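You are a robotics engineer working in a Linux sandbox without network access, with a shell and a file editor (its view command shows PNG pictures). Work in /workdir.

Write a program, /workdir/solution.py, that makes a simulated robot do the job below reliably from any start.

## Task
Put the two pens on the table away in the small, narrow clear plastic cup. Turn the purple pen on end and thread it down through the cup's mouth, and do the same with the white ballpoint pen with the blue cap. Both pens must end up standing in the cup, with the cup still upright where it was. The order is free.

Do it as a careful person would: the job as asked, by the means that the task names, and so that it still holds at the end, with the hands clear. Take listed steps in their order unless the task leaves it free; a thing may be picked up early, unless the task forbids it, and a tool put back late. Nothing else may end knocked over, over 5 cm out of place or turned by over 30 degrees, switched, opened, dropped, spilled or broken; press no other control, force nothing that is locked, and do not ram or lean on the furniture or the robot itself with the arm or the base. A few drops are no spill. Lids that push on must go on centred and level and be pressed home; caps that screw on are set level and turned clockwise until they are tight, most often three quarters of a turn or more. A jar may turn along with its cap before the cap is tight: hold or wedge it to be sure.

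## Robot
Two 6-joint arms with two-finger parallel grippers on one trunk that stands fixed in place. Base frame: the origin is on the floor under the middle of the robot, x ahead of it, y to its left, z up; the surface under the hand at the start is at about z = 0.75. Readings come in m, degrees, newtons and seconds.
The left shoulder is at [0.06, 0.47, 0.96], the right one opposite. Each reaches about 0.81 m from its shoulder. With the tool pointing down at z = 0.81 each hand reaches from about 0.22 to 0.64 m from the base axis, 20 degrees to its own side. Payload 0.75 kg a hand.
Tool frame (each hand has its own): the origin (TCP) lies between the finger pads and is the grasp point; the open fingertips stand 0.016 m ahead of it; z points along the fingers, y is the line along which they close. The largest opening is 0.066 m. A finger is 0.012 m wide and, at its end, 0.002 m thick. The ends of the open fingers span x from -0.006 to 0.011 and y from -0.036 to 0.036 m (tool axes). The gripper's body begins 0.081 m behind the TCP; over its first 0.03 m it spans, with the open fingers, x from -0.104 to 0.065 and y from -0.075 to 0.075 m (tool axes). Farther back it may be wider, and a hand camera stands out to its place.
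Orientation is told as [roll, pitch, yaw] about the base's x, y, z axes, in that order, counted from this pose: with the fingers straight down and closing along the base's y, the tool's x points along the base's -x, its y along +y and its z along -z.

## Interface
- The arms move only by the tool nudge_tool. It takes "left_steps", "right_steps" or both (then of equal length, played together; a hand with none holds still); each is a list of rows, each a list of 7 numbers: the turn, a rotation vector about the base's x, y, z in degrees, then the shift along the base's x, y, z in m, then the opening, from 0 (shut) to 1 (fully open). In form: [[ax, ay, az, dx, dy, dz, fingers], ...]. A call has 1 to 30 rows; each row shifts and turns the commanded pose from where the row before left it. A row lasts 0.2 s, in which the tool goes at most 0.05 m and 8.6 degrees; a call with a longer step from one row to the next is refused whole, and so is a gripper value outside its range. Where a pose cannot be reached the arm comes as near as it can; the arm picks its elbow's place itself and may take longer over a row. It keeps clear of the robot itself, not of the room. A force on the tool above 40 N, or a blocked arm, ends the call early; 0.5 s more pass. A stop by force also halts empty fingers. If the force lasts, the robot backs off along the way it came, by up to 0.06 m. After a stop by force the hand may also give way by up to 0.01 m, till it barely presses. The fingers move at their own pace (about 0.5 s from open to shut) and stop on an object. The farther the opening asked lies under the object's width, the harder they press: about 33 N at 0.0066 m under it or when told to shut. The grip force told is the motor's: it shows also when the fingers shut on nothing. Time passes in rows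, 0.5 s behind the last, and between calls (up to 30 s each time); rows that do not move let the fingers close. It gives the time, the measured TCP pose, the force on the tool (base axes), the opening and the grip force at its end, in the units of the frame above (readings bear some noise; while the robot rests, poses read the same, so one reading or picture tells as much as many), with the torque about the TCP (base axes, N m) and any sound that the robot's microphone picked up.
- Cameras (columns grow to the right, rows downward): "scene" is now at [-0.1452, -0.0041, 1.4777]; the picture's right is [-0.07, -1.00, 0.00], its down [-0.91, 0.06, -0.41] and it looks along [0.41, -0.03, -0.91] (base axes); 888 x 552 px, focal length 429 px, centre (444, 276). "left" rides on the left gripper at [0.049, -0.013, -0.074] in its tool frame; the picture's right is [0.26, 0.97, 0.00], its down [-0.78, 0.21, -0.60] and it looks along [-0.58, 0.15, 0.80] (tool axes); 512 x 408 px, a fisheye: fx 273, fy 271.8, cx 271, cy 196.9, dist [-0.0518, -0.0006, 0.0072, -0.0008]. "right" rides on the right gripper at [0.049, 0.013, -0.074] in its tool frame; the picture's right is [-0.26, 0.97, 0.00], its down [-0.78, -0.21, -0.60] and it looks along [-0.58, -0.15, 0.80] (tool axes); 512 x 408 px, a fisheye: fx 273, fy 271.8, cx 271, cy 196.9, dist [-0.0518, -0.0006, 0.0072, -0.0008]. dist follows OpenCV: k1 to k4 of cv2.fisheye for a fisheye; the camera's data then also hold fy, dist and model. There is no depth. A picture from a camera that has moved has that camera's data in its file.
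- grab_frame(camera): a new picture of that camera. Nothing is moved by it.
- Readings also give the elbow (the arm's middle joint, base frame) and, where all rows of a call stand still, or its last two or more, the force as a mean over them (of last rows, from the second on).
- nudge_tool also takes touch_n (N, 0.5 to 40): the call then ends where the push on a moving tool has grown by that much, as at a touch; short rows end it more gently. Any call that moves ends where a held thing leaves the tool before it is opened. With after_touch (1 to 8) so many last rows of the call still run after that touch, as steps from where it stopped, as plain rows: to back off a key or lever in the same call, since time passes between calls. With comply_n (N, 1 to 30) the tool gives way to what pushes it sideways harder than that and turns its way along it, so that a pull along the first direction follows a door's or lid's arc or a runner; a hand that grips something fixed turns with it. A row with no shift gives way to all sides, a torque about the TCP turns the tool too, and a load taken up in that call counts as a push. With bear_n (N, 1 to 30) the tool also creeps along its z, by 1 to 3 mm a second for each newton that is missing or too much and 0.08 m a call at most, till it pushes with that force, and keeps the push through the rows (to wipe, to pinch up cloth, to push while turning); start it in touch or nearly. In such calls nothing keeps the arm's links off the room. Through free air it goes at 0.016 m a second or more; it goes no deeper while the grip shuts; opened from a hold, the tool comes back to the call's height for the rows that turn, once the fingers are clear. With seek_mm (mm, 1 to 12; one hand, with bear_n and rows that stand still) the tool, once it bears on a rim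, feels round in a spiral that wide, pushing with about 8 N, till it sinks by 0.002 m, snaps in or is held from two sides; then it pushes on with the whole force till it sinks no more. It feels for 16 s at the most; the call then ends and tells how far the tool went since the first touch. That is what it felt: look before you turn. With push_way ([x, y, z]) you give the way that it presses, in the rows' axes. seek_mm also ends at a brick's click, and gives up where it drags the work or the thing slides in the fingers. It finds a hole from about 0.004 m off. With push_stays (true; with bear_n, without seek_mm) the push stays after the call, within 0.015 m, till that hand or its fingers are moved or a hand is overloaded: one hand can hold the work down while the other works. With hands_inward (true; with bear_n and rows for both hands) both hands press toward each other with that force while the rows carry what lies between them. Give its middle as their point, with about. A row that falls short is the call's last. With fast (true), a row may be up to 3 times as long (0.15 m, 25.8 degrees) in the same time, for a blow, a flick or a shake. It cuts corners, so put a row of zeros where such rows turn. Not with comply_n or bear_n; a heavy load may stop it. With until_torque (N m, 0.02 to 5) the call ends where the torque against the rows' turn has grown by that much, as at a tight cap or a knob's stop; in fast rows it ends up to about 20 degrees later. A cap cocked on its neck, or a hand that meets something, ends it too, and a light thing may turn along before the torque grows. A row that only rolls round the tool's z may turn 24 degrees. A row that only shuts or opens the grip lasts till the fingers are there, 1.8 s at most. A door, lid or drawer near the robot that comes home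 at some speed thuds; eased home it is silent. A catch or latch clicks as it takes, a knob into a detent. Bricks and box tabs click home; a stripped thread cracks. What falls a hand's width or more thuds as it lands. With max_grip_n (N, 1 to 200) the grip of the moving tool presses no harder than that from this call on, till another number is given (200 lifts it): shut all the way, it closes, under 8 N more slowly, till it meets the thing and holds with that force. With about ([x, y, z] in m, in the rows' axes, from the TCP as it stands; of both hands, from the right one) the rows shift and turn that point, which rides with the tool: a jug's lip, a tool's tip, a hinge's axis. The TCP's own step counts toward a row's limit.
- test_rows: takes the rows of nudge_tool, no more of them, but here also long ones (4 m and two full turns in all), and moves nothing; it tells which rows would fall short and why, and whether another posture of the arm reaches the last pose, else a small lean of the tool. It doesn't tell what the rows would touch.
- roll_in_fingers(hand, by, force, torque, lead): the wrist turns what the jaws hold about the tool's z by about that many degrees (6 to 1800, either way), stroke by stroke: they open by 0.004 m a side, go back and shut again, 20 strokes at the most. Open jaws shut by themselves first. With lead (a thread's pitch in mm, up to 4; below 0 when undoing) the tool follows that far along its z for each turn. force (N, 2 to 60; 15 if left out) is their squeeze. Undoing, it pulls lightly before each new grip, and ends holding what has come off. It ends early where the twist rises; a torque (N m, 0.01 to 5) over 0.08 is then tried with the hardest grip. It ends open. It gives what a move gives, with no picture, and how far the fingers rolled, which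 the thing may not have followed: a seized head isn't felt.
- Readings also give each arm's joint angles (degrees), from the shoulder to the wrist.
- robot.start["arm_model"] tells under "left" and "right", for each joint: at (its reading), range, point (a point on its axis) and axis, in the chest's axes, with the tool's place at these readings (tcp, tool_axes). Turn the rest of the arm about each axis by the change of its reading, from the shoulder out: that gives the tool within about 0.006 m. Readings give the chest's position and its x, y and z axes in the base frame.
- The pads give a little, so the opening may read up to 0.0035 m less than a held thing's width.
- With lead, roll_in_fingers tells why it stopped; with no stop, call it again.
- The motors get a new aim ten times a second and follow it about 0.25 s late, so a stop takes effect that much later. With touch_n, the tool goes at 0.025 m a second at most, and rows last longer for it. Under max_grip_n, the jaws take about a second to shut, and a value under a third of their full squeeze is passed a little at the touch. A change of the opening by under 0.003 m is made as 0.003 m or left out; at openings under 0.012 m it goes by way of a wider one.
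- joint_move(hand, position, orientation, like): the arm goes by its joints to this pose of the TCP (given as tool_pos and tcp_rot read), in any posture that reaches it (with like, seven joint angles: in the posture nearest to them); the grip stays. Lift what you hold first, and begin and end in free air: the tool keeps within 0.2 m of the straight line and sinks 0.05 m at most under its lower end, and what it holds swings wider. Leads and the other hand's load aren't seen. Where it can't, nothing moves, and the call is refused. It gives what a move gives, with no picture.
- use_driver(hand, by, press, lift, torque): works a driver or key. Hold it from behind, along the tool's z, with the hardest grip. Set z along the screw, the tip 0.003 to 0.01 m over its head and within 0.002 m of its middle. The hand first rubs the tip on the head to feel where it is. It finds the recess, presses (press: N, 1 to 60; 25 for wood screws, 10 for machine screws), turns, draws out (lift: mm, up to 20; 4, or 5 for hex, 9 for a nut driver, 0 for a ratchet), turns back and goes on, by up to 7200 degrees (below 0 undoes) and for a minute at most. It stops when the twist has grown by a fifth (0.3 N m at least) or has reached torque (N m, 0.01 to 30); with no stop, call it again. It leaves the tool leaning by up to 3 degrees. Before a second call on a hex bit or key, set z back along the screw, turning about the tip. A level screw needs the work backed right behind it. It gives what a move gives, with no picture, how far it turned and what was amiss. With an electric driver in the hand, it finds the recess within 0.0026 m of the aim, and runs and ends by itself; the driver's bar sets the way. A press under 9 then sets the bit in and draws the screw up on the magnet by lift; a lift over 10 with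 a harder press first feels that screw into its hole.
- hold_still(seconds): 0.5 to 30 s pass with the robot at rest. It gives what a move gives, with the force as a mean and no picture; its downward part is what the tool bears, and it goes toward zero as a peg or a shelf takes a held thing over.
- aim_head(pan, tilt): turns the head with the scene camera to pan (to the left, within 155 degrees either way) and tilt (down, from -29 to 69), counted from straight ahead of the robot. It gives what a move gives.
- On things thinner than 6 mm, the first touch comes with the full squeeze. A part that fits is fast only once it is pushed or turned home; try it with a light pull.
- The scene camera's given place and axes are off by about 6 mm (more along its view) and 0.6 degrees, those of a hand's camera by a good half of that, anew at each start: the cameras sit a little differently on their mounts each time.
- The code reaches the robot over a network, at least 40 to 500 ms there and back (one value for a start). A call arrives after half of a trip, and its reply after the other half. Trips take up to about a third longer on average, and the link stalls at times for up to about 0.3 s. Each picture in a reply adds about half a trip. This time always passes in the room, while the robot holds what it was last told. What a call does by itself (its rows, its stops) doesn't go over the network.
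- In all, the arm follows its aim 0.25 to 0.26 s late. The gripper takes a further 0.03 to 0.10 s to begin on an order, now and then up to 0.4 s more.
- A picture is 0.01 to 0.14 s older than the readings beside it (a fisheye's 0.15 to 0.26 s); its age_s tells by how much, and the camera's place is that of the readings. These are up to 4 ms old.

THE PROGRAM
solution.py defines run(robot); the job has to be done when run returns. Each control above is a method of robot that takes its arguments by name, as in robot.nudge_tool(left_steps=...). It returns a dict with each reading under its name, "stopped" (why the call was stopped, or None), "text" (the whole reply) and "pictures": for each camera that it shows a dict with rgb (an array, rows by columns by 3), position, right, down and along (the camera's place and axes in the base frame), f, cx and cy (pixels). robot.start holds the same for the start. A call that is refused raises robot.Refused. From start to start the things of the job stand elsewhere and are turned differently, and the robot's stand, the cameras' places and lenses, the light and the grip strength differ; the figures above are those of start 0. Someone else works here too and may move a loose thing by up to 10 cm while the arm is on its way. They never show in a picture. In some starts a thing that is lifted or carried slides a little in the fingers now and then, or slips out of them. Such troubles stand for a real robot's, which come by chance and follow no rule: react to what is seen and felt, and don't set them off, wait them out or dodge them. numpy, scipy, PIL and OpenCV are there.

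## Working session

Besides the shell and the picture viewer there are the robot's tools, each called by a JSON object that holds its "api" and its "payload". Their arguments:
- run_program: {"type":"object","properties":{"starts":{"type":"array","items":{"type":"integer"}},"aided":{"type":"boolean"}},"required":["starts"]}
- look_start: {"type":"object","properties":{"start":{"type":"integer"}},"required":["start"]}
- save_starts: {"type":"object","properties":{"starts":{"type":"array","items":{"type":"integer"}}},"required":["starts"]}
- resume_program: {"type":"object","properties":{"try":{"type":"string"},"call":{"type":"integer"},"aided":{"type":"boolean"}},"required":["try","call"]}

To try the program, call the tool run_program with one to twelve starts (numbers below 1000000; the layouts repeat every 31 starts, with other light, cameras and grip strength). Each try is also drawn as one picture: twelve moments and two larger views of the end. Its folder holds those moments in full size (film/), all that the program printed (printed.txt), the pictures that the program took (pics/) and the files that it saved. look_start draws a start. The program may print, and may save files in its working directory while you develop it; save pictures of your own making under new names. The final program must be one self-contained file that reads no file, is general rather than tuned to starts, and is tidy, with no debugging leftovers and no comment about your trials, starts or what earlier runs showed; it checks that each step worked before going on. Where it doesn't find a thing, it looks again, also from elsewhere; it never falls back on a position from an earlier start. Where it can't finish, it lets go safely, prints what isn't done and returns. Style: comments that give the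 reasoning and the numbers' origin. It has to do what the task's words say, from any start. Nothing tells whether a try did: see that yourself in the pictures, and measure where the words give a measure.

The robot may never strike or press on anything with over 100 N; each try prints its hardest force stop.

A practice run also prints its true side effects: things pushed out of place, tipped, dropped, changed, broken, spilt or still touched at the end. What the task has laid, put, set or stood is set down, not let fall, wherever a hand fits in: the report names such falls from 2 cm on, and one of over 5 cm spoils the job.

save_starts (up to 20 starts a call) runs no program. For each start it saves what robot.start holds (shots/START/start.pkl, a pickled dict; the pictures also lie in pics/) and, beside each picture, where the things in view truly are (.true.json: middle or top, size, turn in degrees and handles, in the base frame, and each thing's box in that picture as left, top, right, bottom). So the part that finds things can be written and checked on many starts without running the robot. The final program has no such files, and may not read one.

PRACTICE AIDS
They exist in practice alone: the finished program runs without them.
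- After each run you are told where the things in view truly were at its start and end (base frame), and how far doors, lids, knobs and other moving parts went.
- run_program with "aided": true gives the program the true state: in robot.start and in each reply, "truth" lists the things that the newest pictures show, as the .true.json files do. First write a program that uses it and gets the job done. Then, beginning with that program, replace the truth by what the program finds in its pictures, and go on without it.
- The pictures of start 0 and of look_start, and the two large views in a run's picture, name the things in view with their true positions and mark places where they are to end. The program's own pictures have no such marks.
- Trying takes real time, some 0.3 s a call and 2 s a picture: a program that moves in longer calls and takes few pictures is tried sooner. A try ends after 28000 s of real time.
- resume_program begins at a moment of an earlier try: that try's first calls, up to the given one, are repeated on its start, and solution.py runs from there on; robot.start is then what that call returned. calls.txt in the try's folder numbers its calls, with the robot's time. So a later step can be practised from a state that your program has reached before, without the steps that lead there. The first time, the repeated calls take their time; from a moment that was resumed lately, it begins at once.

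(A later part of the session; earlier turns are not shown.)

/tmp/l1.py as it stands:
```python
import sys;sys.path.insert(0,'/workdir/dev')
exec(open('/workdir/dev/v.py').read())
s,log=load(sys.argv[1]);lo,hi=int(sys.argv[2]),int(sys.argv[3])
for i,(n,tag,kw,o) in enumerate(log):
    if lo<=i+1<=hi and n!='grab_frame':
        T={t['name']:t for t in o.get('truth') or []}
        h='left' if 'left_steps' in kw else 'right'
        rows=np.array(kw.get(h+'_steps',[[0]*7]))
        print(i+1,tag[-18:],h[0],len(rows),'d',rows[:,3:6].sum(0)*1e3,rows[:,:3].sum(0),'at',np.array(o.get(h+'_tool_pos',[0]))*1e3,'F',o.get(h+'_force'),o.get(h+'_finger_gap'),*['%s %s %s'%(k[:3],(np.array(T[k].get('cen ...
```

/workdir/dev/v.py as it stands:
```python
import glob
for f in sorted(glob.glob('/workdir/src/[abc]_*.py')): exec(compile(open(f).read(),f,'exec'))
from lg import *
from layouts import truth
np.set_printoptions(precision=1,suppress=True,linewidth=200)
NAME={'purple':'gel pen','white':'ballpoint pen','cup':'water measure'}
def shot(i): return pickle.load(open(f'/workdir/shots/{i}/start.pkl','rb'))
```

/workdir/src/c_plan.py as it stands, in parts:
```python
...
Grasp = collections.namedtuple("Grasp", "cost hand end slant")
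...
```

{"api": "run_program", "payload": {"starts": [12,38,42,48,57,35,41,51], "aided": true}}

```text
start 12: the program ran to its end; ended at 410 s after 241 calls; force stops 0; side effects: none; picture: runs/009_start12/film.png
truly, at the start (base frame, m): gel pen middle [0.499, -0.14, 0.757], turned -98.0 degrees; water measure middle [0.451, 0.111, 0.788], turned 73.0 degrees; ballpoint pen middle [0.474, 0.176, 0.755], turned 90.0 degrees; PAID stamp middle [0.32, 0.3, 0.789], turned -90.0 degrees; orange middle [0.553, -0.325, 0.788]; apple middle [0.6, -0.253, 0.788], turned 90.0 degrees; fruit bowl middle [0.6, -0.3, 0.786], turned 90.0 degrees; ink pad middle [0.49, 0.29, 0.758], turned -90.0 degrees; apple middle [0.641, -0.324, 0.788], turned -170.0 degrees
truly, at the end (base frame, m): gel pen middle [0.447, 0.108, 0.826], turned 127.0 degrees; water measure middle [0.451, 0.111, 0.788], turned 73.0 degrees; ballpoint pen middle [0.456, 0.121, 0.826], turned -6.0 degrees; water bill envelope middle [0.37, 0.43, 0.752], turned 96.0 degrees; junk mail envelope middle [0.38, 0.57, 0.76], turned 94.0 degrees; junk mail envelope middle [0.38, 0.57, 0.756], turned 91.0 degrees; junk mail envelope middle [0.38, 0.57, 0.752], turned 88.0 degrees; PAID stamp middle [0.32, 0.3, 0.789], turned -90.0 degrees; orange middle [0.553, -0.325, 0.788]; junk mail envelope middle [0.38, 0.7, 0.76], turned 94.0 degrees; ink pad middle [0.49, 0.29, 0.758], turned -90.0 degrees; junk mail envelope middle [0.38, 0.7, 0.756], turned 91.0 degrees; junk mail envelope middle [0.38, 0.7, 0.752], turned 88.0 degrees; calculator 0 key middle [0.593, 0.393, 0.768], slid to -0.0 (shut 0.0, open 0.002); calculator 00 key middle [0.593, 0.361, 0.768], slid to -0.0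 (shut 0.0, open 0.002); calculator TIMES key middle [0.593, 0.329, 0.768], slid to -0.0 (shut 0.0, open 0.002)
truly, parts that move: calculator 0 key slides from 0 (shut) to 2 (open) mm: -0 at the start, -0 to -0 on the way, -0 at the end; calculator 00 key slides from 0 (shut) to 2 (open) mm: -0 at the start, -0 to -0 on the way, -0 at the end; calculator TIMES key slides from 0 (shut) to 2 (open) mm: -0 at the start, -0 to -0 on the way, -0 at the end; stapler arm turns from 0 (shut) to 9 (open) degrees: -0 at the start, -0 to -0 on the way, -0 at the end; calculator TOTAL key slides from 0 (shut) to 2 (open) mm: -0 at the start, -0 to -0 on the way, -0 at the end; calculator PLUS key slides from 0 (shut) to 2 (open) mm: -0 at the start, -0 to -0 on the way, -0 at the end; calculator MINUS key slides from 0 (shut) to 2 (open) mm: -0 at the start, -0 to -0 on the way, -0 at the end; calculator 3 key slides from 0 (shut) to 2 (open) mm: -0 at the start, -0 to -0 on the way, -0 at the end
20 Starting this step anew: left arm: the pen has slipped out
22 left arm: out of reach
98 Starting this step anew: right arm: the pen has slipped out
118 Starting this step anew: right arm: the pen has slipped out
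139 Starting this step anew: right arm: the pen has slipped out
158 Starting this step anew: right arm: the pen has slipped out
179 Starting this step anew: right arm: the pen has slipped out
241 The purple pen stands in the cup.
241 The white pen stands in the cup.

start 38: the program ran to its end; ended at 255 s after 139 calls; force stops 0; side effects: none; picture: runs/009_start38/film.png
truly, at the start (base frame, m): gel pen middle [0.372, 0.01, 0.757], turned -178.0 degrees; water measure middle [0.536, -0.024, 0.788], turned -18.0 degrees; ballpoint pen middle [0.375, 0.183, 0.755], turned -160.0 degrees; PAID stamp middle [0.32, 0.3, 0.789], turned -90.0 degrees; ink pad middle [0.49, 0.29, 0.758], turned -90.0 degrees; water bill envelope middle [0.37, 0.43, 0.752], turned 96.0 degrees; calculator TOTAL key middle [0.593, 0.297, 0.768], slid to -0.0 (shut 0.0, open 0.002); calculator TIMES key middle [0.593, 0.329, 0.768], slid to -0.0 (shut 0.0, open 0.002); calculator 00 key middle [0.593, 0.361, 0.768], slid to -0.0 (shut 0.0, open 0.002); calculator PLUS key middle [0.62, 0.297, 0.768], slid to -0.0 (shut 0.0, open 0.002); stapler arm middle [0.63, 0.131, 0.791], turned to -0.0 degrees (shut 0.0, open 9.0); calculator 0 key middle [0.593, 0.393, 0.768], slid to -0.0 (shut 0.0, open 0.002); calculator 3 key middle [0.62, 0.329, 0.768], slid to -0.0 (shut 0.0, open 0.002)
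truly, at the end (base frame, m): gel pen middle [0.536, -0.021, 0.826], turned 20.0 degrees; water measure middle [0.536, -0.024, 0.788], turned -18.0 degrees; ballpoint pen middle [0.539, -0.032, 0.826], turned 21.0 degrees; water bill envelope middle [0.37, 0.43, 0.752], turned 96.0 degrees; junk mail envelope middle [0.38, 0.57, 0.76], turned 94.0 degrees; junk mail envelope middle [0.38, 0.57, 0.756], turned 91.0 degrees; junk mail envelope middle [0.38, 0.57, 0.752], turned 88.0 degrees; PAID stamp middle [0.32, 0.3, 0.789], turned -90.0 degrees; ink pad middle [0.49, 0.29, 0.758], turned -90.0 degrees; junk mail envelope middle [0.38, 0.7, 0.76], turned 94.0 degrees; junk mail envelope middle [0.38, 0.7, 0.756], turned 91.0 degrees; orange middle [0.553, -0.325, 0.788]; junk mail envelope middle [0.38, 0.7, 0.752], turned 88.0 degrees; calculator 0 key middle [0.593, 0.393, 0.768], slid to -0.0 (shut 0.0, open 0.002); calculator 00 key middle [0.593, 0.361, 0.768], slid to -0.0 (shut 0.0, open 0.002); calculator TIMES key middle [0.593, 0.329, 0.768], slid to -0.0 (shut 0.0, open 0.002)
truly, parts that move: calculator TOTAL key slides from 0 (shut) to 2 (open) mm: -0 at the start, -0 to -0 on the way, -0 at the end; calculator TIMES key slides from 0 (shut) to 2 (open) mm: -0 at the start, -0 to -0 on the way, -0 at the end; calculator 00 key slides from 0 (shut) to 2 (open) mm: -0 at the start, -0 to -0 on the way, -0 at the end; calculator PLUS key slides from 0 (shut) to 2 (open) mm: -0 at the start, -0 to -0 on the way, -0 at the end; stapler arm turns from 0 (shut) to 9 (open) degrees: -0 at the start, -0 to -0 on the way, -0 at the end; calculator 0 key slides from 0 (shut) to 2 (open) mm: -0 at the start, -0 to -0 on the way, -0 at the end; calculator 3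 key slides from 0 (shut) to 2 (open) mm: -0 at the start, -0 to -0 on the way, -0 at the end; calculator 1 key slides from 0 (shut) to 2 (open) mm: -0 at the start, -0 to -0 on the way, -0 at the end
20 Starting this step anew: right arm: the pen has slipped out
139 The purple pen stands in the cup.
139 The white pen stands in the cup.

start 42: the program ran to its end; ended at 233 s after 130 calls; force stops 0; side effects: none; picture: runs/009_start42/film.png
truly, at the start (base frame, m): gel pen middle [0.376, -0.292, 0.757], turned -72.0 degrees; water measure middle [0.556, -0.024, 0.788], turned -150.0 degrees; ballpoint pen middle [0.461, 0.071, 0.755], turned 94.0 degrees; PAID stamp middle [0.32, 0.25, 0.789], turned -90.0 degrees; ink pad middle [0.49, 0.24, 0.758], turned -90.0 degrees; stapler arm middle [0.63, 0.081, 0.791], turned to -0.0 degrees (shut 0.0, open 9.0); water bill envelope middle [0.37, 0.38, 0.752], turned 96.0 degrees; calculator TOTAL key middle [0.593, 0.247, 0.768], slid to -0.0 (shut 0.0, open 0.002); stapler middle [0.63, 0.08, 0.766], turned 90.0 degrees; calculator TIMES key middle [0.593, 0.279, 0.768], slid to -0.0 (shut 0.0, open 0.002); calculator PLUS key middle [0.62, 0.247, 0.768], slid to -0.0 (shut 0.0, open 0.002); calculator 00 key middle [0.593, 0.311, 0.768], slid to -0.0 (shut 0.0, open 0.002); calculator 3 key middle [0.62, 0.279, 0.768], slid to -0.0 (shut 0.0, open 0.002); calculator MINUS key middle [0.647, 0.247, 0.768], slid to -0.0 (shut 0.0, open 0.002); calculator 0 key middle [0.593, 0.343, 0.768], slid to -0.0 (shut 0.0, open 0.002); calculator 2 key middle [0.62, 0.311, 0.768], slid to -0.0 (shut 0.0, open 0.002)
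truly, at the end (base frame, m): gel pen middle [0.556, -0.028, 0.826], turned -144.0 degrees; water measure middle [0.556, -0.024, 0.788], turned -150.0 degrees; ballpoint pen middle [0.564, -0.01, 0.827], turned -157.0 degrees; junk mail envelope middle [0.38, 0.52, 0.76], turned 94.0 degrees; junk mail envelope middle [0.38, 0.52, 0.756], turned 91.0 degrees; junk mail envelope middle [0.38, 0.52, 0.752], turned 88.0 degrees; water bill envelope middle [0.37, 0.38, 0.752], turned 96.0 degrees; junk mail envelope middle [0.38, 0.65, 0.76], turned 94.0 degrees; PAID stamp middle [0.32, 0.25, 0.789], turned -90.0 degrees; junk mail envelope middle [0.38, 0.65, 0.756], turned 91.0 degrees; junk mail envelope middle [0.38, 0.65, 0.752], turned 88.0 degrees; orange middle [0.572, -0.373, 0.788]; ink pad middle [0.49, 0.24, 0.758], turned -90.0 degrees; calculator 0 key middle [0.593, 0.343, 0.768], slid to -0.0 (shut 0.0, open 0.002); calculator 00 key middle [0.593, 0.311, 0.768], slid to -0.0 (shut 0.0, open 0.002); fruit bowl middle [0.624, -0.356, 0.786], turned 85.0 degrees
truly, parts that move: stapler arm turns from 0 (shut) to 9 (open) degrees: -0 at the start, -0 to -0 on the way, -0 at the end; calculator TOTAL key slides from 0 (shut) to 2 (open) mm: -0 at the start, -0 to -0 on the way, -0 at the end; calculator TIMES key slides from 0 (shut) to 2 (open) mm: -0 at the start, -0 to -0 on the way, -0 at the end; calculator PLUS key slides from 0 (shut) to 2 (open) mm: -0 at the start, -0 to -0 on the way, -0 at the end; calculator 00 key slides from 0 (shut) to 2 (open) mm: -0 at the start, -0 to -0 on the way, -0 at the end; calculator 3 key slides from 0 (shut) to 2 (open) mm: -0 at the start, -0 to -0 on the way, -0 at the end; calculator MINUS key slides from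 0 (shut) to 2 (open) mm: -0 at the start, -0 to -0 on the way, -0 at the end; calculator 0 key slides from 0 (shut) to 2 (open) mm: -0 at the start, -0 to -0 on the way, -0 at the end
71 Starting this step anew: right arm: the pen has slipped out
130 The purple pen stands in the cup.
130 The white pen stands in the cup.

start 48: the program ran to its end; ended at 233 s after 164 calls; force stops 0; side effects: none; picture: runs/009_start48/film.png
truly, at the start (base frame, m): gel pen middle [0.388, -0.233, 0.757], turned -119.0 degrees; water measure middle [0.411, 0.112, 0.788], turned -170.0 degrees; ballpoint pen middle [0.323, 0.033, 0.755], turned 85.0 degrees; PAID stamp middle [0.32, 0.3, 0.789], turned -90.0 degrees; ink pad middle [0.49, 0.29, 0.758], turned -90.0 degrees; stapler arm middle [0.63, 0.132, 0.791], turned to -0.0 degrees (shut 0.0, open 9.0); water bill envelope middle [0.37, 0.43, 0.752], turned 96.0 degrees; calculator TOTAL key middle [0.593, 0.297, 0.768], slid to -0.0 (shut 0.0, open 0.002); stapler middle [0.63, 0.13, 0.766], turned 90.0 degrees; calculator TIMES key middle [0.593, 0.329, 0.768], slid to -0.0 (shut 0.0, open 0.002); calculator PLUS key middle [0.62, 0.297, 0.768], slid to -0.0 (shut 0.0, open 0.002); calculator 00 key middle [0.593, 0.361, 0.768], slid to -0.0 (shut 0.0, open 0.002); calculator 3 key middle [0.62, 0.329, 0.768], slid to -0.0 (shut 0.0, open 0.002); calculator MINUS key middle [0.647, 0.297, 0.768], slid to -0.0 (shut 0.0, open 0.002); calculator 0 key middle [0.593, 0.393, 0.768], slid to -0.0 (shut 0.0, open 0.002); calculator 2 key middle [0.62, 0.361, 0.768], slid to -0.0 (shut 0.0, open 0.002)
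truly, at the end (base frame, m): gel pen middle [0.413, 0.117, 0.826], turned 169.0 degrees; water measure middle [0.411, 0.112, 0.788], turned -170.0 degrees; ballpoint pen middle [0.404, 0.107, 0.826], turned -14.0 degrees; water bill envelope middle [0.37, 0.43, 0.752], turned 96.0 degrees; junk mail envelope middle [0.38, 0.57, 0.76], turned 94.0 degrees; junk mail envelope middle [0.38, 0.57, 0.756], turned 91.0 degrees; junk mail envelope middle [0.38, 0.57, 0.752], turned 88.0 degrees; PAID stamp middle [0.32, 0.3, 0.789], turned -90.0 degrees; ink pad middle [0.49, 0.29, 0.758], turned -90.0 degrees; orange middle [0.553, -0.325, 0.788]; junk mail envelope middle [0.38, 0.7, 0.76], turned 94.0 degrees; junk mail envelope middle [0.38, 0.7, 0.756], turned 91.0 degrees; junk mail envelope middle [0.38, 0.7, 0.752], turned 88.0 degrees; calculator 0 key middle [0.593, 0.393, 0.768], slid to -0.0 (shut 0.0, open 0.002); calculator 00 key middle [0.593, 0.361, 0.768], slid to -0.0 (shut 0.0, open 0.002); calculator TIMES key middle [0.593, 0.329, 0.768], slid to -0.0 (shut 0.0, open 0.002)
truly, parts that move: stapler arm turns from 0 (shut) to 9 (open) degrees: -0 at the start, -0 to -0 on the way, -0 at the end; calculator TOTAL key slides from 0 (shut) to 2 (open) mm: -0 at the start, -0 to -0 on the way, -0 at the end; calculator TIMES key slides from 0 (shut) to 2 (open) mm: -0 at the start, -0 to -0 on the way, -0 at the end; calculator PLUS key slides from 0 (shut) to 2 (open) mm: -0 at the start, -0 to -0 on the way, -0 at the end; calculator 00 key slides from 0 (shut) to 2 (open) mm: -0 at the start, -0 to -0 on the way, -0 at the end; calculator 3 key slides from 0 (shut) to 2 (open) mm: -0 at the start, -0 to -0 on the way, -0 at the end; calculator MINUS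 key slides from 0 (shut) to 2 (open) mm: -0 at the start, -0 to -0 on the way, -0 at the end; calculator 0 key slides from 0 (shut) to 2 (open) mm: -0 at the start, -0 to -0 on the way, -0 at the end
109 Starting this step anew: the white pen does not come to rest over the mouth
164 The purple pen stands in the cup.
164 The white pen stands in the cup.

start 57: the program ran to its end; ended at 189 s after 118 calls; force stops 0; side effects: none; picture: runs/009_start57/film.png
truly, at the start (base frame, m): gel pen middle [0.417, -0.123, 0.757], turned -25.0 degrees; water measure middle [0.372, -0.005, 0.788], turned 100.0 degrees; ballpoint pen middle [0.324, 0.166, 0.755], turned 27.0 degrees; PAID stamp middle [0.37, 0.3, 0.789], turned -90.0 degrees; ink pad middle [0.54, 0.29, 0.758], turned -90.0 degrees; water bill envelope middle [0.42, 0.43, 0.752], turned 96.0 degrees; stapler arm middle [0.68, 0.132, 0.791], turned to -0.0 degrees (shut 0.0, open 9.0); orange middle [0.603, -0.325, 0.788]; apple middle [0.65, -0.253, 0.788], turned 90.0 degrees; calculator TOTAL key middle [0.643, 0.297, 0.768], slid to -0.0 (shut 0.0, open 0.002); stapler middle [0.68, 0.13, 0.766], turned 90.0 degrees; calculator TIMES key middle [0.643, 0.329, 0.768], slid to -0.0 (shut 0.0, open 0.002); calculator PLUS key middle [0.67, 0.297, 0.768], slid to -0.0 (shut 0.0, open 0.002)
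truly, at the end (base frame, m): gel pen middle [0.373, -0.008, 0.826], turned 166.0 degrees; water measure middle [0.372, -0.005, 0.788], turned 100.0 degrees; ballpoint pen middle [0.375, 0.005, 0.826], turned -179.0 degrees; water bill envelope middle [0.42, 0.43, 0.752], turned 96.0 degrees; junk mail envelope middle [0.43, 0.57, 0.76], turned 94.0 degrees; junk mail envelope middle [0.43, 0.57, 0.756], turned 91.0 degrees; PAID stamp middle [0.37, 0.3, 0.789], turned -90.0 degrees; junk mail envelope middle [0.43, 0.57, 0.752], turned 88.0 degrees; junk mail envelope middle [0.43, 0.7, 0.76], turned 94.0 degrees; junk mail envelope middle [0.43, 0.7, 0.756], turned 91.0 degrees; junk mail envelope middle [0.43, 0.7, 0.752], turned 88.0 degrees; ink pad middle [0.54, 0.29, 0.758], turned -90.0 degrees; orange middle [0.603, -0.325, 0.788]; calculator 0 key middle [0.643, 0.393, 0.768], slid to -0.0 (shut 0.0, open 0.002); calculator 00 key middle [0.643, 0.361, 0.768], slid to -0.0 (shut 0.0, open 0.002); calculator TIMES key middle [0.643, 0.329, 0.768], slid to -0.0 (shut 0.0, open 0.002)
truly, parts that move: stapler arm turns from 0 (shut) to 9 (open) degrees: -0 at the start, -0 to -0 on the way, -0 at the end; calculator TOTAL key slides from 0 (shut) to 2 (open) mm: -0 at the start, -0 to -0 on the way, -0 at the end; calculator TIMES key slides from 0 (shut) to 2 (open) mm: -0 at the start, -0 to -0 on the way, -0 at the end; calculator PLUS key slides from 0 (shut) to 2 (open) mm: -0 at the start, -0 to -0 on the way, -0 at the end; calculator 0 key slides from 0 (shut) to 2 (open) mm: -0 at the start, -0 to -0 on the way, -0 at the end; calculator 00 key slides from 0 (shut) to 2 (open) mm: -0 at the start, -0 to -0 on the way, -0 at the end; calculator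 3 key slides from 0 (shut) to 2 (open) mm: -0 at the start, -0 to -0 on the way, -0 at the end; calculator MINUS key slides from 0 (shut) to 2 (open) mm: -0 at the start, -0 to -0 on the way, -0 at the end
118 The purple pen stands in the cup.
118 The white pen stands in the cup.

start 35: the program ran to its end; ended at 236 s after 137 calls; force stops 0; side effects: none; picture: runs/009_start35/film.png
truly, at the start (base frame, m): gel pen middle [0.355, -0.13, 0.757], turned 59.0 degrees; water measure middle [0.488, -0.009, 0.788], turned -175.0 degrees; ballpoint pen middle [0.562, 0.193, 0.755], turned 170.0 degrees; PAID stamp middle [0.37, 0.35, 0.789], turned -90.0 degrees; orange middle [0.603, -0.275, 0.788]; apple middle [0.65, -0.203, 0.788], turned 90.0 degrees; fruit bowl middle [0.65, -0.25, 0.786], turned 90.0 degrees; ink pad middle [0.54, 0.34, 0.758], turned -90.0 degrees; apple middle [0.691, -0.274, 0.788], turned -170.0 degrees
truly, at the end (base frame, m): gel pen middle [0.484, -0.011, 0.826], turned 143.0 degrees; water measure middle [0.488, -0.009, 0.788], turned -175.0 degrees; ballpoint pen middle [0.491, 0.001, 0.826], turned 14.0 degrees; PAID stamp middle [0.37, 0.35, 0.789], turned -90.0 degrees; water bill envelope middle [0.42, 0.48, 0.752], turned 96.0 degrees; junk mail envelope middle [0.43, 0.62, 0.76], turned 94.0 degrees; junk mail envelope middle [0.43, 0.62, 0.756], turned 91.0 degrees; junk mail envelope middle [0.43, 0.62, 0.752], turned 88.0 degrees; ink pad middle [0.54, 0.34, 0.758], turned -90.0 degrees; junk mail envelope middle [0.43, 0.75, 0.76], turned 94.0 degrees; junk mail envelope middle [0.43, 0.75, 0.756], turned 91.0 degrees; junk mail envelope middle [0.43, 0.75, 0.752], turned 88.0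 degrees; calculator 0 key middle [0.643, 0.443, 0.768], slid to -0.0 (shut 0.0, open 0.002); calculator 00 key middle [0.643, 0.411, 0.768], slid to -0.0 (shut 0.0, open 0.002); orange middle [0.603, -0.275, 0.788]; calculator TIMES key middle [0.643, 0.379, 0.768], slid to -0.0 (shut 0.0, open 0.002)
truly, parts that move: calculator 0 key slides from 0 (shut) to 2 (open) mm: -0 at the start, -0 to -0 on the way, -0 at the end; calculator 00 key slides from 0 (shut) to 2 (open) mm: -0 at the start, -0 to -0 on the way, -0 at the end; calculator TIMES key slides from 0 (shut) to 2 (open) mm: -0 at the start, -0 to -0 on the way, -0 at the end; stapler arm turns from 0 (shut) to 9 (open) degrees: -0 at the start, -0 to -0 on the way, -0 at the end; calculator TOTAL key slides from 0 (shut) to 2 (open) mm: -0 at the start, -0 to -0 on the way, -0 at the end; calculator PLUS key slides from 0 (shut) to 2 (open) mm: -0 at the start, -0 to -0 on the way, -0 at the end; calculator MINUS key slides from 0 (shut) to 2 (open) mm: -0 at the start, -0 to -0 on the way, -0 at the end; calculator 3 key slides from 0 (shut) to 2 (open) mm: -0 at the start, -0 to -0 on the way, -0 at the end
19 Starting this step anew: left arm: the pen has slipped out
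137 The purple pen stands in the cup.
137 The white pen stands in the cup.

start 41: the program ran to its end; ended at 175 s after 120 calls; force stops 0; side effects: none; picture: runs/009_start41/film.png
truly, at the start (base frame, m): gel pen middle [0.495, -0.08, 0.757], turned 70.0 degrees; water measure middle [0.487, 0.016, 0.788], turned 146.0 degrees; ballpoint pen middle [0.473, 0.133, 0.755], turned -108.0 degrees; PAID stamp middle [0.37, 0.3, 0.789], turned -90.0 degrees; ink pad middle [0.54, 0.29, 0.758], turned -90.0 degrees; water bill envelope middle [0.42, 0.43, 0.752], turned 96.0 degrees; orange middle [0.603, -0.325, 0.788]; apple middle [0.65, -0.253, 0.788], turned 90.0 degrees; stapler arm middle [0.68, 0.131, 0.791], turned to -0.0 degrees (shut 0.0, open 9.0); calculator TOTAL key middle [0.643, 0.297, 0.768], slid to -0.0 (shut 0.0, open 0.002)
truly, at the end (base frame, m): gel pen middle [0.488, 0.01, 0.826], turned -16.0 degrees; water measure middle [0.487, 0.016, 0.788], turned 146.0 degrees; ballpoint pen middle [0.488, 0.023, 0.826], turned 12.0 degrees; water bill envelope middle [0.42, 0.43, 0.752], turned 96.0 degrees; junk mail envelope middle [0.43, 0.57, 0.76], turned 94.0 degrees; junk mail envelope middle [0.43, 0.57, 0.756], turned 91.0 degrees; PAID stamp middle [0.37, 0.3, 0.789], turned -90.0 degrees; junk mail envelope middle [0.43, 0.57, 0.752], turned 88.0 degrees; junk mail envelope middle [0.43, 0.7, 0.76], turned 94.0 degrees; junk mail envelope middle [0.43, 0.7, 0.756], turned 91.0 degrees; junk mail envelope middle [0.43, 0.7, 0.752], turned 88.0 degrees; ink pad middle [0.54, 0.29, 0.758], turned -90.0 degrees; orange middle [0.603, -0.325, 0.788]; calculator 0 key middle [0.643, 0.393, 0.768], slid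 to -0.0 (shut 0.0, open 0.002); calculator 00 key middle [0.643, 0.361, 0.768], slid to -0.0 (shut 0.0, open 0.002); calculator TIMES key middle [0.643, 0.329, 0.768], slid to -0.0 (shut 0.0, open 0.002)
truly, parts that move: stapler arm turns from 0 (shut) to 9 (open) degrees: -0 at the start, -0 to -0 on the way, -0 at the end; calculator TOTAL key slides from 0 (shut) to 2 (open) mm: -0 at the start, -0 to -0 on the way, -0 at the end; calculator 0 key slides from 0 (shut) to 2 (open) mm: -0 at the start, -0 to -0 on the way, -0 at the end; calculator 00 key slides from 0 (shut) to 2 (open) mm: -0 at the start, -0 to -0 on the way, -0 at the end; calculator TIMES key slides from 0 (shut) to 2 (open) mm: -0 at the start, -0 to -0 on the way, -0 at the end; calculator PLUS key slides from 0 (shut) to 2 (open) mm: -0 at the start, -0 to -0 on the way, -0 at the end; calculator 3 key slides from 0 (shut) to 2 (open) mm: -0 at the start, -0 to -0 on the way, -0 at the end; calculator MINUS key slides from 0 (shut) to 2 (open) mm: -0 at the start, -0 to -0 on the way, -0 at the end
120 The purple pen stands in the cup.
120 The white pen stands in the cup.

start 51: the program ran to its end; ended at 173 s after 115 calls; force stops 0; side effects: none; picture: runs/009_start51/film.png
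truly, at the start (base frame, m): gel pen middle [0.523, -0.089, 0.757], turned -94.0 degrees; water measure middle [0.489, 0.012, 0.788], turned 24.0 degrees; ballpoint pen middle [0.531, 0.204, 0.755], turned 150.0 degrees; PAID stamp middle [0.32, 0.35, 0.789], turned -90.0 degrees; ink pad middle [0.49, 0.34, 0.758], turned -90.0 degrees; stapler arm middle [0.63, 0.182, 0.791], turned to -0.0 degrees (shut 0.0, open 9.0); stapler middle [0.63, 0.18, 0.766], turned 90.0 degrees; calculator TOTAL key middle [0.593, 0.347, 0.768], slid to -0.0 (shut 0.0, open 0.002); orange middle [0.553, -0.275, 0.788]; water bill envelope middle [0.37, 0.48, 0.752], turned 96.0 degrees; calculator TIMES key middle [0.593, 0.379, 0.768], slid to -0.0 (shut 0.0, open 0.002); calculator PLUS key middle [0.62, 0.347, 0.768], slid to -0.0 (shut 0.0, open 0.002); apple middle [0.6, -0.203, 0.788], turned 90.0 degrees; calculator 3 key middle [0.62, 0.379, 0.768], slid to -0.0 (shut 0.0, open 0.002)
truly, at the end (base frame, m): gel pen middle [0.49, 0.005, 0.826], turned 163.0 degrees; water measure middle [0.489, 0.012, 0.788], turned 24.0 degrees; ballpoint pen middle [0.491, 0.018, 0.826], turned 3.0 degrees; PAID stamp middle [0.32, 0.35, 0.789], turned -90.0 degrees; water bill envelope middle [0.37, 0.48, 0.752], turned 96.0 degrees; junk mail envelope middle [0.38, 0.62, 0.76], turned 94.0 degrees; junk mail envelope middle [0.38, 0.62, 0.756], turned 91.0 degrees; junk mail envelope middle [0.38, 0.62, 0.752], turned 88.0 degrees; ink pad middle [0.49, 0.34, 0.758], turned -90.0 degrees; calculator 0 key middle [0.593, 0.443, 0.768], slid to -0.0 (shut 0.0, open 0.002); calculator 00 key middle [0.593, 0.411, 0.768], slid to -0.0 (shut 0.0, open 0.002); calculator TIMES key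 middle [0.593, 0.379, 0.768], slid to -0.0 (shut 0.0, open 0.002); orange middle [0.553, -0.275, 0.788]; calculator TOTAL key middle [0.593, 0.347, 0.768], slid to -0.0 (shut 0.0, open 0.002); calculator 1 key middle [0.62, 0.443, 0.768], slid to -0.0 (shut 0.0, open 0.002); junk mail envelope middle [0.38, 0.75, 0.76], turned 94.0 degrees
truly, parts that move: stapler arm turns from 0 (shut) to 9 (open) degrees: -0 at the start, -0 to -0 on the way, -0 at the end; calculator TOTAL key slides from 0 (shut) to 2 (open) mm: -0 at the start, -0 to -0 on the way, -0 at the end; calculator TIMES key slides from 0 (shut) to 2 (open) mm: -0 at the start, -0 to -0 on the way, -0 at the end; calculator PLUS key slides from 0 (shut) to 2 (open) mm: -0 at the start, -0 to -0 on the way, -0 at the end; calculator 3 key slides from 0 (shut) to 2 (open) mm: -0 at the start, -0 to -0 on the way, -0 at the end; calculator 00 key slides from 0 (shut) to 2 (open) mm: -0 at the start, -0 to -0 on the way, -0 at the end; calculator 0 key slides from 0 (shut) to 2 (open) mm: -0 at the start, -0 to -0 on the way, -0 at the end; calculator 1 key slides from 0 (shut) to 2 (open) mm: -0 at the start, -0 to -0 on the way, -0 at the end
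115 The purple pen stands in the cup.
115 The white pen stands in the cup.
```

```bash
cd /workdir && cat > dev/o.sh <<'E'
#!/bin/sh
# o.sh run pattern
grep -E "$2" /workdir/runs/$1/out.txt | sed -e 's/np.float[0-9]*(\([0-9]*\.[0-9][0-9]\?\)[0-9]*)/\1/' -e 's/  */ /g' -e 's/Grasp(cost=//' -e 's/ cup \[.*//' -e 's/Starting this step anew//' | cut -c1-150
E
chmod +x dev/o.sh; for s in 12 38 42 35 48 57 41 51; do echo "== $s"; dev/o.sh 009_start$s "pick|gap|anew|reach"; done; python3 /tmp/l1.py 009_start12 5 22 | cut -c1-190;  python3 /tmp/l1.py 009_start12 86 98| cut -c1-190
```

```text
== 12
[4] pick white [457.5 187.1] 1.50, hand='left', end=1, slant=10)
[20] PRINT : left arm: the pen has slipped out
[22] PRINT left arm: out of reach
[24] pick white [461.3 184.8] 2.06, hand='left', end=1, slant=10)
[41] gap 0.0094
[82] pick purple [ 479.9 -125.5] 0.21, hand='right', end=-1, slant=10)
[98] PRINT : right arm: the pen has slipped out
[102] pick purple [ 456.9 -120.9] 0.21, hand='right', end=-1, slant=10)
[118] PRINT : right arm: the pen has slipped out
[122] pick purple [ 454.1 -121.2] 0.46, hand='right', end=-1, slant=10)
[139] PRINT : right arm: the pen has slipped out
[143] pick purple [ 435.4 -141.6] 0.46, hand='right', end=-1, slant=10)
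[158] PRINT : right arm: the pen has slipped out
[163] pick purple [ 434.1 -142.8] 0.48, hand='right', end=-1, slant=10)
[179] PRINT : right arm: the pen has slipped out
[184] pick purple [ 428.9 -142.3] 0.53, hand='right', end=-1, slant=10)
[201] gap 0.0155
== 38
[4] pick purple [375.5 22.9] 0.12, hand='right', end=-1, slant=10)
[20] PRINT : right arm: the pen has slipped out
[25] pick white [377.6 197.2] 0.29, hand='left', end=1, slant=10)
[43] gap 0.0092
[81] pick purple [378.8 22.5] 0.08, hand='left', end=-1, slant=10)
[97] gap 0.0155
== 42
[4] pick white [462.6 77.4] 0.58, hand='left', end=-1, slant=10)
[19] gap 0.0091
[55] pick purple [ 376.2 -282. ] 0.38, hand='right', end=1, slant=10)
[71] PRINT : right arm: the pen has slipped out
[75] pick purple [ 406.4 -315.8] 1.15, hand='right', end=1, slant=10)
[90] gap 0.0155
== 35
[4] pick white [578.3 184.3] 0.91, hand='left', end=1, slant=10)
[19] PRINT : left arm: the pen has slipped out
[23] pick white [588.1 200.8] 1.33, hand='left', end=1, slant=10)
[39] gap 0.0092
[81] pick purple [ 372.5 -137.5] 0.55, hand='right', end=1, slant=18)
[96] gap 0.0157
== 48
[4] pick purple [ 401.7 -242.3] 0.04, hand='right', end=-1, slant=10)
[18] gap 0.0156
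[59] pick white [337. 25.] 1.23, hand='right', end=-1, slant=10)
[76] gap 0.0094
[109] PRINT : the white pen does not come to rest over the mouth
== 57
[4] pick white [341.8 166.3] 1.33, hand='left', end=-1, slant=10)
[19] gap 0.0091
[57] pick purple [ 430. -125.9] 0.64, hand='right', end=-1, slant=10)
[73] gap 0.0146
== 41
[4] pick purple [500.3 -94.3] 0.99, hand='right', end=-1, slant=18)
[22] gap 0.0155
[58] pick white [478.1 120.4] 0.93, hand='left', end=1, slant=10)
[76] gap 0.0092
== 51
[4] pick purple [ 532.1 -104.2] 1.10, hand='right', end=-1, slant=18)
[20] gap 0.0155
[58] pick white [541.5 190.6] 2.10, hand='left', end=1, slant=10)
[74] gap 0.0092
5 /pick/travel/sweep l 17 d [ 183.4 -282.5 -134. ] [-0. 10. -0.] at [513.1 192.1 880.4] F [-0.5, 0.4, 4.6] 0.036 gel [ 499 -140  757] 0 bal [474 176 755] 0 wat [451 111 788] 0
8 _pk2/pick/go/glide l 6 d [ 13.6 -20.4 -74.7] [ 0.6 -0.2 -1.9] at [522.9 172.6 800.9] F [-25.4, 15.1, 3.1] 0.036 gel [ 499 -140  757] 0 bal [474 176 755] 0 wat [451 111 788] 0
9 _pk2/pick/go/glide l 3 d [ 5.2 -2.6 23.3] [-1.  -1.7 -0. ] at [524.3 171.6 801.8] F [-6.1, 3.6, -6.8] 0.036 gel [ 499 -140  757] 0 bal [474 176 755] 0 wat [451 111 788] 0
11 _pk2/pick/go/glide l 7 d [ -2.2   7.4 -48.3] [0.8 1.8 0.6] at [527.7 173.5 779.1] F [2.7, -2.7, 4.0] 0.036 gel [ 499 -140  757] 0 bal [474 176 755] 0 wat [451 111 788] 0
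12 _pk2/pick/go/glide l 3 d [-1.1  0.8 -4.1] [ 0.   0.2 -0.3] at [526.1 174.6 774.7] F [8.6, -5.7, 5.1] 0.036 gel [ 499 -140  757] 0 bal [474 176 755] 0 wat [451 111 788] 0
13 k/touch_down/shift l 1 d [ 0.   0.  -2.5] [0. 0. 0.] at [525.9 174.6 772.9] F [-2.1, 0.2, 5.2] 0.036 gel [ 499 -140  757] 0 bal [474 176 755] 0 wat [451 111 788] 0
14 k/touch_down/shift l 1 d [ 0.   0.  -2.5] [0. 0. 0.] at [526.3 174.5 770.6] F [-0.1, -1.1, 5.1] 0.036 gel [ 499 -140  757] 0 bal [474 176 755] 0 wat [451 111 788] 0
15 k/touch_down/shift l 1 d [ 0.   0.  -2.5] [0. 0. 0.] at [526.4 174.7 767.7] F [-7.9, 3.9, 5.4] 0.036 gel [ 499 -140  757] 0 bal [474 176 755] 0 wat [451 111 788] 0
16 k/touch_down/shift l 1 d [ 0.   0.  -2.5] [0. 0. 0.] at [526.6 174.5 767.5] F [18.3, -10.4, 9.9] 0.0355 gel [ 499 -140  757] 0 bal [474 176 755] 0 wat [451 111 788] 0
17 k/touch_down/shift l 1 d [ 0.   0.  -2.5] [0. 0. 0.] at [526.7 174.5 767.4] F [18.8, -10.1, 12.6] 0.0354 gel [ 499 -140  757] 0 bal [474 176 755] 0 wat [451 111 788] 0
18 k/touch_down/shift l 1 d [0. 0. 2.] [0. 0. 0.] at [526.7 174.5 767.4] F [12.9, -8.1, 12.0] 0.0354 gel [ 499 -140  757] 0 bal [474 176 755] 0 wat [451 111 788] 0
19 _pk2/pick/fingers l 6 d [0. 0. 0.] [0. 0. 0.] at [526.3 170.1 767.5] F [-8.1, 3.3, 6.7] 0.0094 gel [ 499 -140  757] 0 bal [473 168 755] 1 wat [451 111 788] 0
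20 _pk2/pick/glide l 9 d [  6.9  -4.1 129.4] [-1.1 -1.8  0.3] at [529.6 172.8 852.8] F [18.5, -11.5, 3.2] 0.0 gel [ 499 -140  757] 0 bal [478 174 755] 0 wat [451 111 788] 0
21 y/back_off/fingers l 3 d [0. 0. 0.] [0. 0. 0.] at [529.5 173.3 850.8] F [-10.7, 5.0, -2.9] 0.027 gel [ 499 -140  757] 0 bal [478 174 755] 0 wat [451 111 788] 0
22 way/back_off/glide l 8 d [ 5.6 -0.1 64.5] [0. 0. 0.] at [534.7 171.4 899.3] F [3.2, -3.4, 2.3] 0.027 gel [ 499 -140  757] 0 bal [478 174 755] 0 wat [451 111 788] 0
86 _pk2/pick/go/glide r 6 d [ 20.6 -14.5 -72. ] [ 1.1 -0.3  3.3] at [ 443.5 -132.3  806.7] F [1.6, 2.4, 4.3] 0.036 gel [ 499 -140  757] 0 bal [456 121 826] 90 wat [451 111 788] 0
88 _pk2/pick/go/glide r 6 d [ -3.5   1.8 -31.6] [-0.2 -0.5  0.2] at [ 441.6 -133.4  774.6] F [2.4, 3.0, 6.1] 0.036 gel [ 499 -140  757] 0 bal [456 121 826] 90 wat [451 111 788] 0
89 _pk2/pick/go/glide r 3 d [1.6 3.9 3.5] [0.2 0.2 0.6] at [ 441.1 -130.6  774.2] F [-11.9, -11.9, 3.6] 0.036 gel [ 499 -140  757] 0 bal [456 121 826] 90 wat [451 111 788] 0
90 _pk2/pick/go/glide r 4 d [ 2.2  0.3 14.3] [ 1.2 -1.5 -0.5] at [ 439.1 -133.2  771.9] F [13.0, 14.2, -6.8] 0.036 gel [ 499 -140  757] 0 bal [456 121 826] 90 wat [451 111 788] 0
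91 k/touch_down/shift r 1 d [ 0.   0.  -2.5] [0. 0. 0.] at [ 439.5 -132.8  772.1] F [9.1, 9.5, -5.4] 0.036 gel [ 499 -140  757] 0 bal [456 121 826] 90 wat [451 111 788] 0
92 k/touch_down/shift r 1 d [ 0.   0.  -2.5] [0. 0. 0.] at [ 440.4 -132.   772.2] F [8.8, 7.7, -3.3] 0.036 gel [ 499 -140  757] 0 bal [456 121 826] 90 wat [451 111 788] 0
93 k/touch_down/shift r 1 d [ 0.   0.  -2.5] [0. 0. 0.] at [ 440.8 -131.3  772.1] F [7.0, 9.0, -2.5] 0.036 gel [ 499 -140  757] 0 bal [456 121 826] 90 wat [451 111 788] 0
94 k/touch_down/shift r 1 d [ 0.   0.  -2.5] [0. 0. 0.] at [ 441.4 -131.   772.5] F [6.0, 4.5, -0.4] 0.036 gel [ 499 -140  757] 0 bal [456 121 826] 90 wat [451 111 788] 0
95 k/touch_down/shift r 1 d [ 0.   0.  -2.5] [0. 0. 0.] at [ 441.8 -130.5  772.6] F [2.5, 3.0, 0.7] 0.036 gel [ 499 -140  757] 0 bal [456 121 826] 90 wat [451 111 788] 0
96 k/touch_down/shift r 1 d [0. 0. 2.] [0. 0. 0.] at [ 441.8 -130.6  772.5] F [4.3, 3.5, -0.2] 0.036 gel [ 499 -140  757] 0 bal [456 121 826] 90 wat [451 111 788] 0
97 _pk2/pick/fingers r 6 d [0. 0. 0.] [0. 0. 0.] at [ 441.8 -130.6  772.6] F [0.4, 2.0, -0.1] 0.0139 gel [ 499 -138  758] 17 bal [456 121 826] 90 wat [451 111 788] 0
98 _pk2/pick/glide r 8 d [  5.    5.4 123.9] [ 1.2 -1.1  0.1] at [ 445.9 -126.6  878.9] F [-1.1, -1.1, -1.5] 0.0 gel [ 475 -136  757] 120 bal [456 121 826] 90 wat [451 111 788] 0
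```

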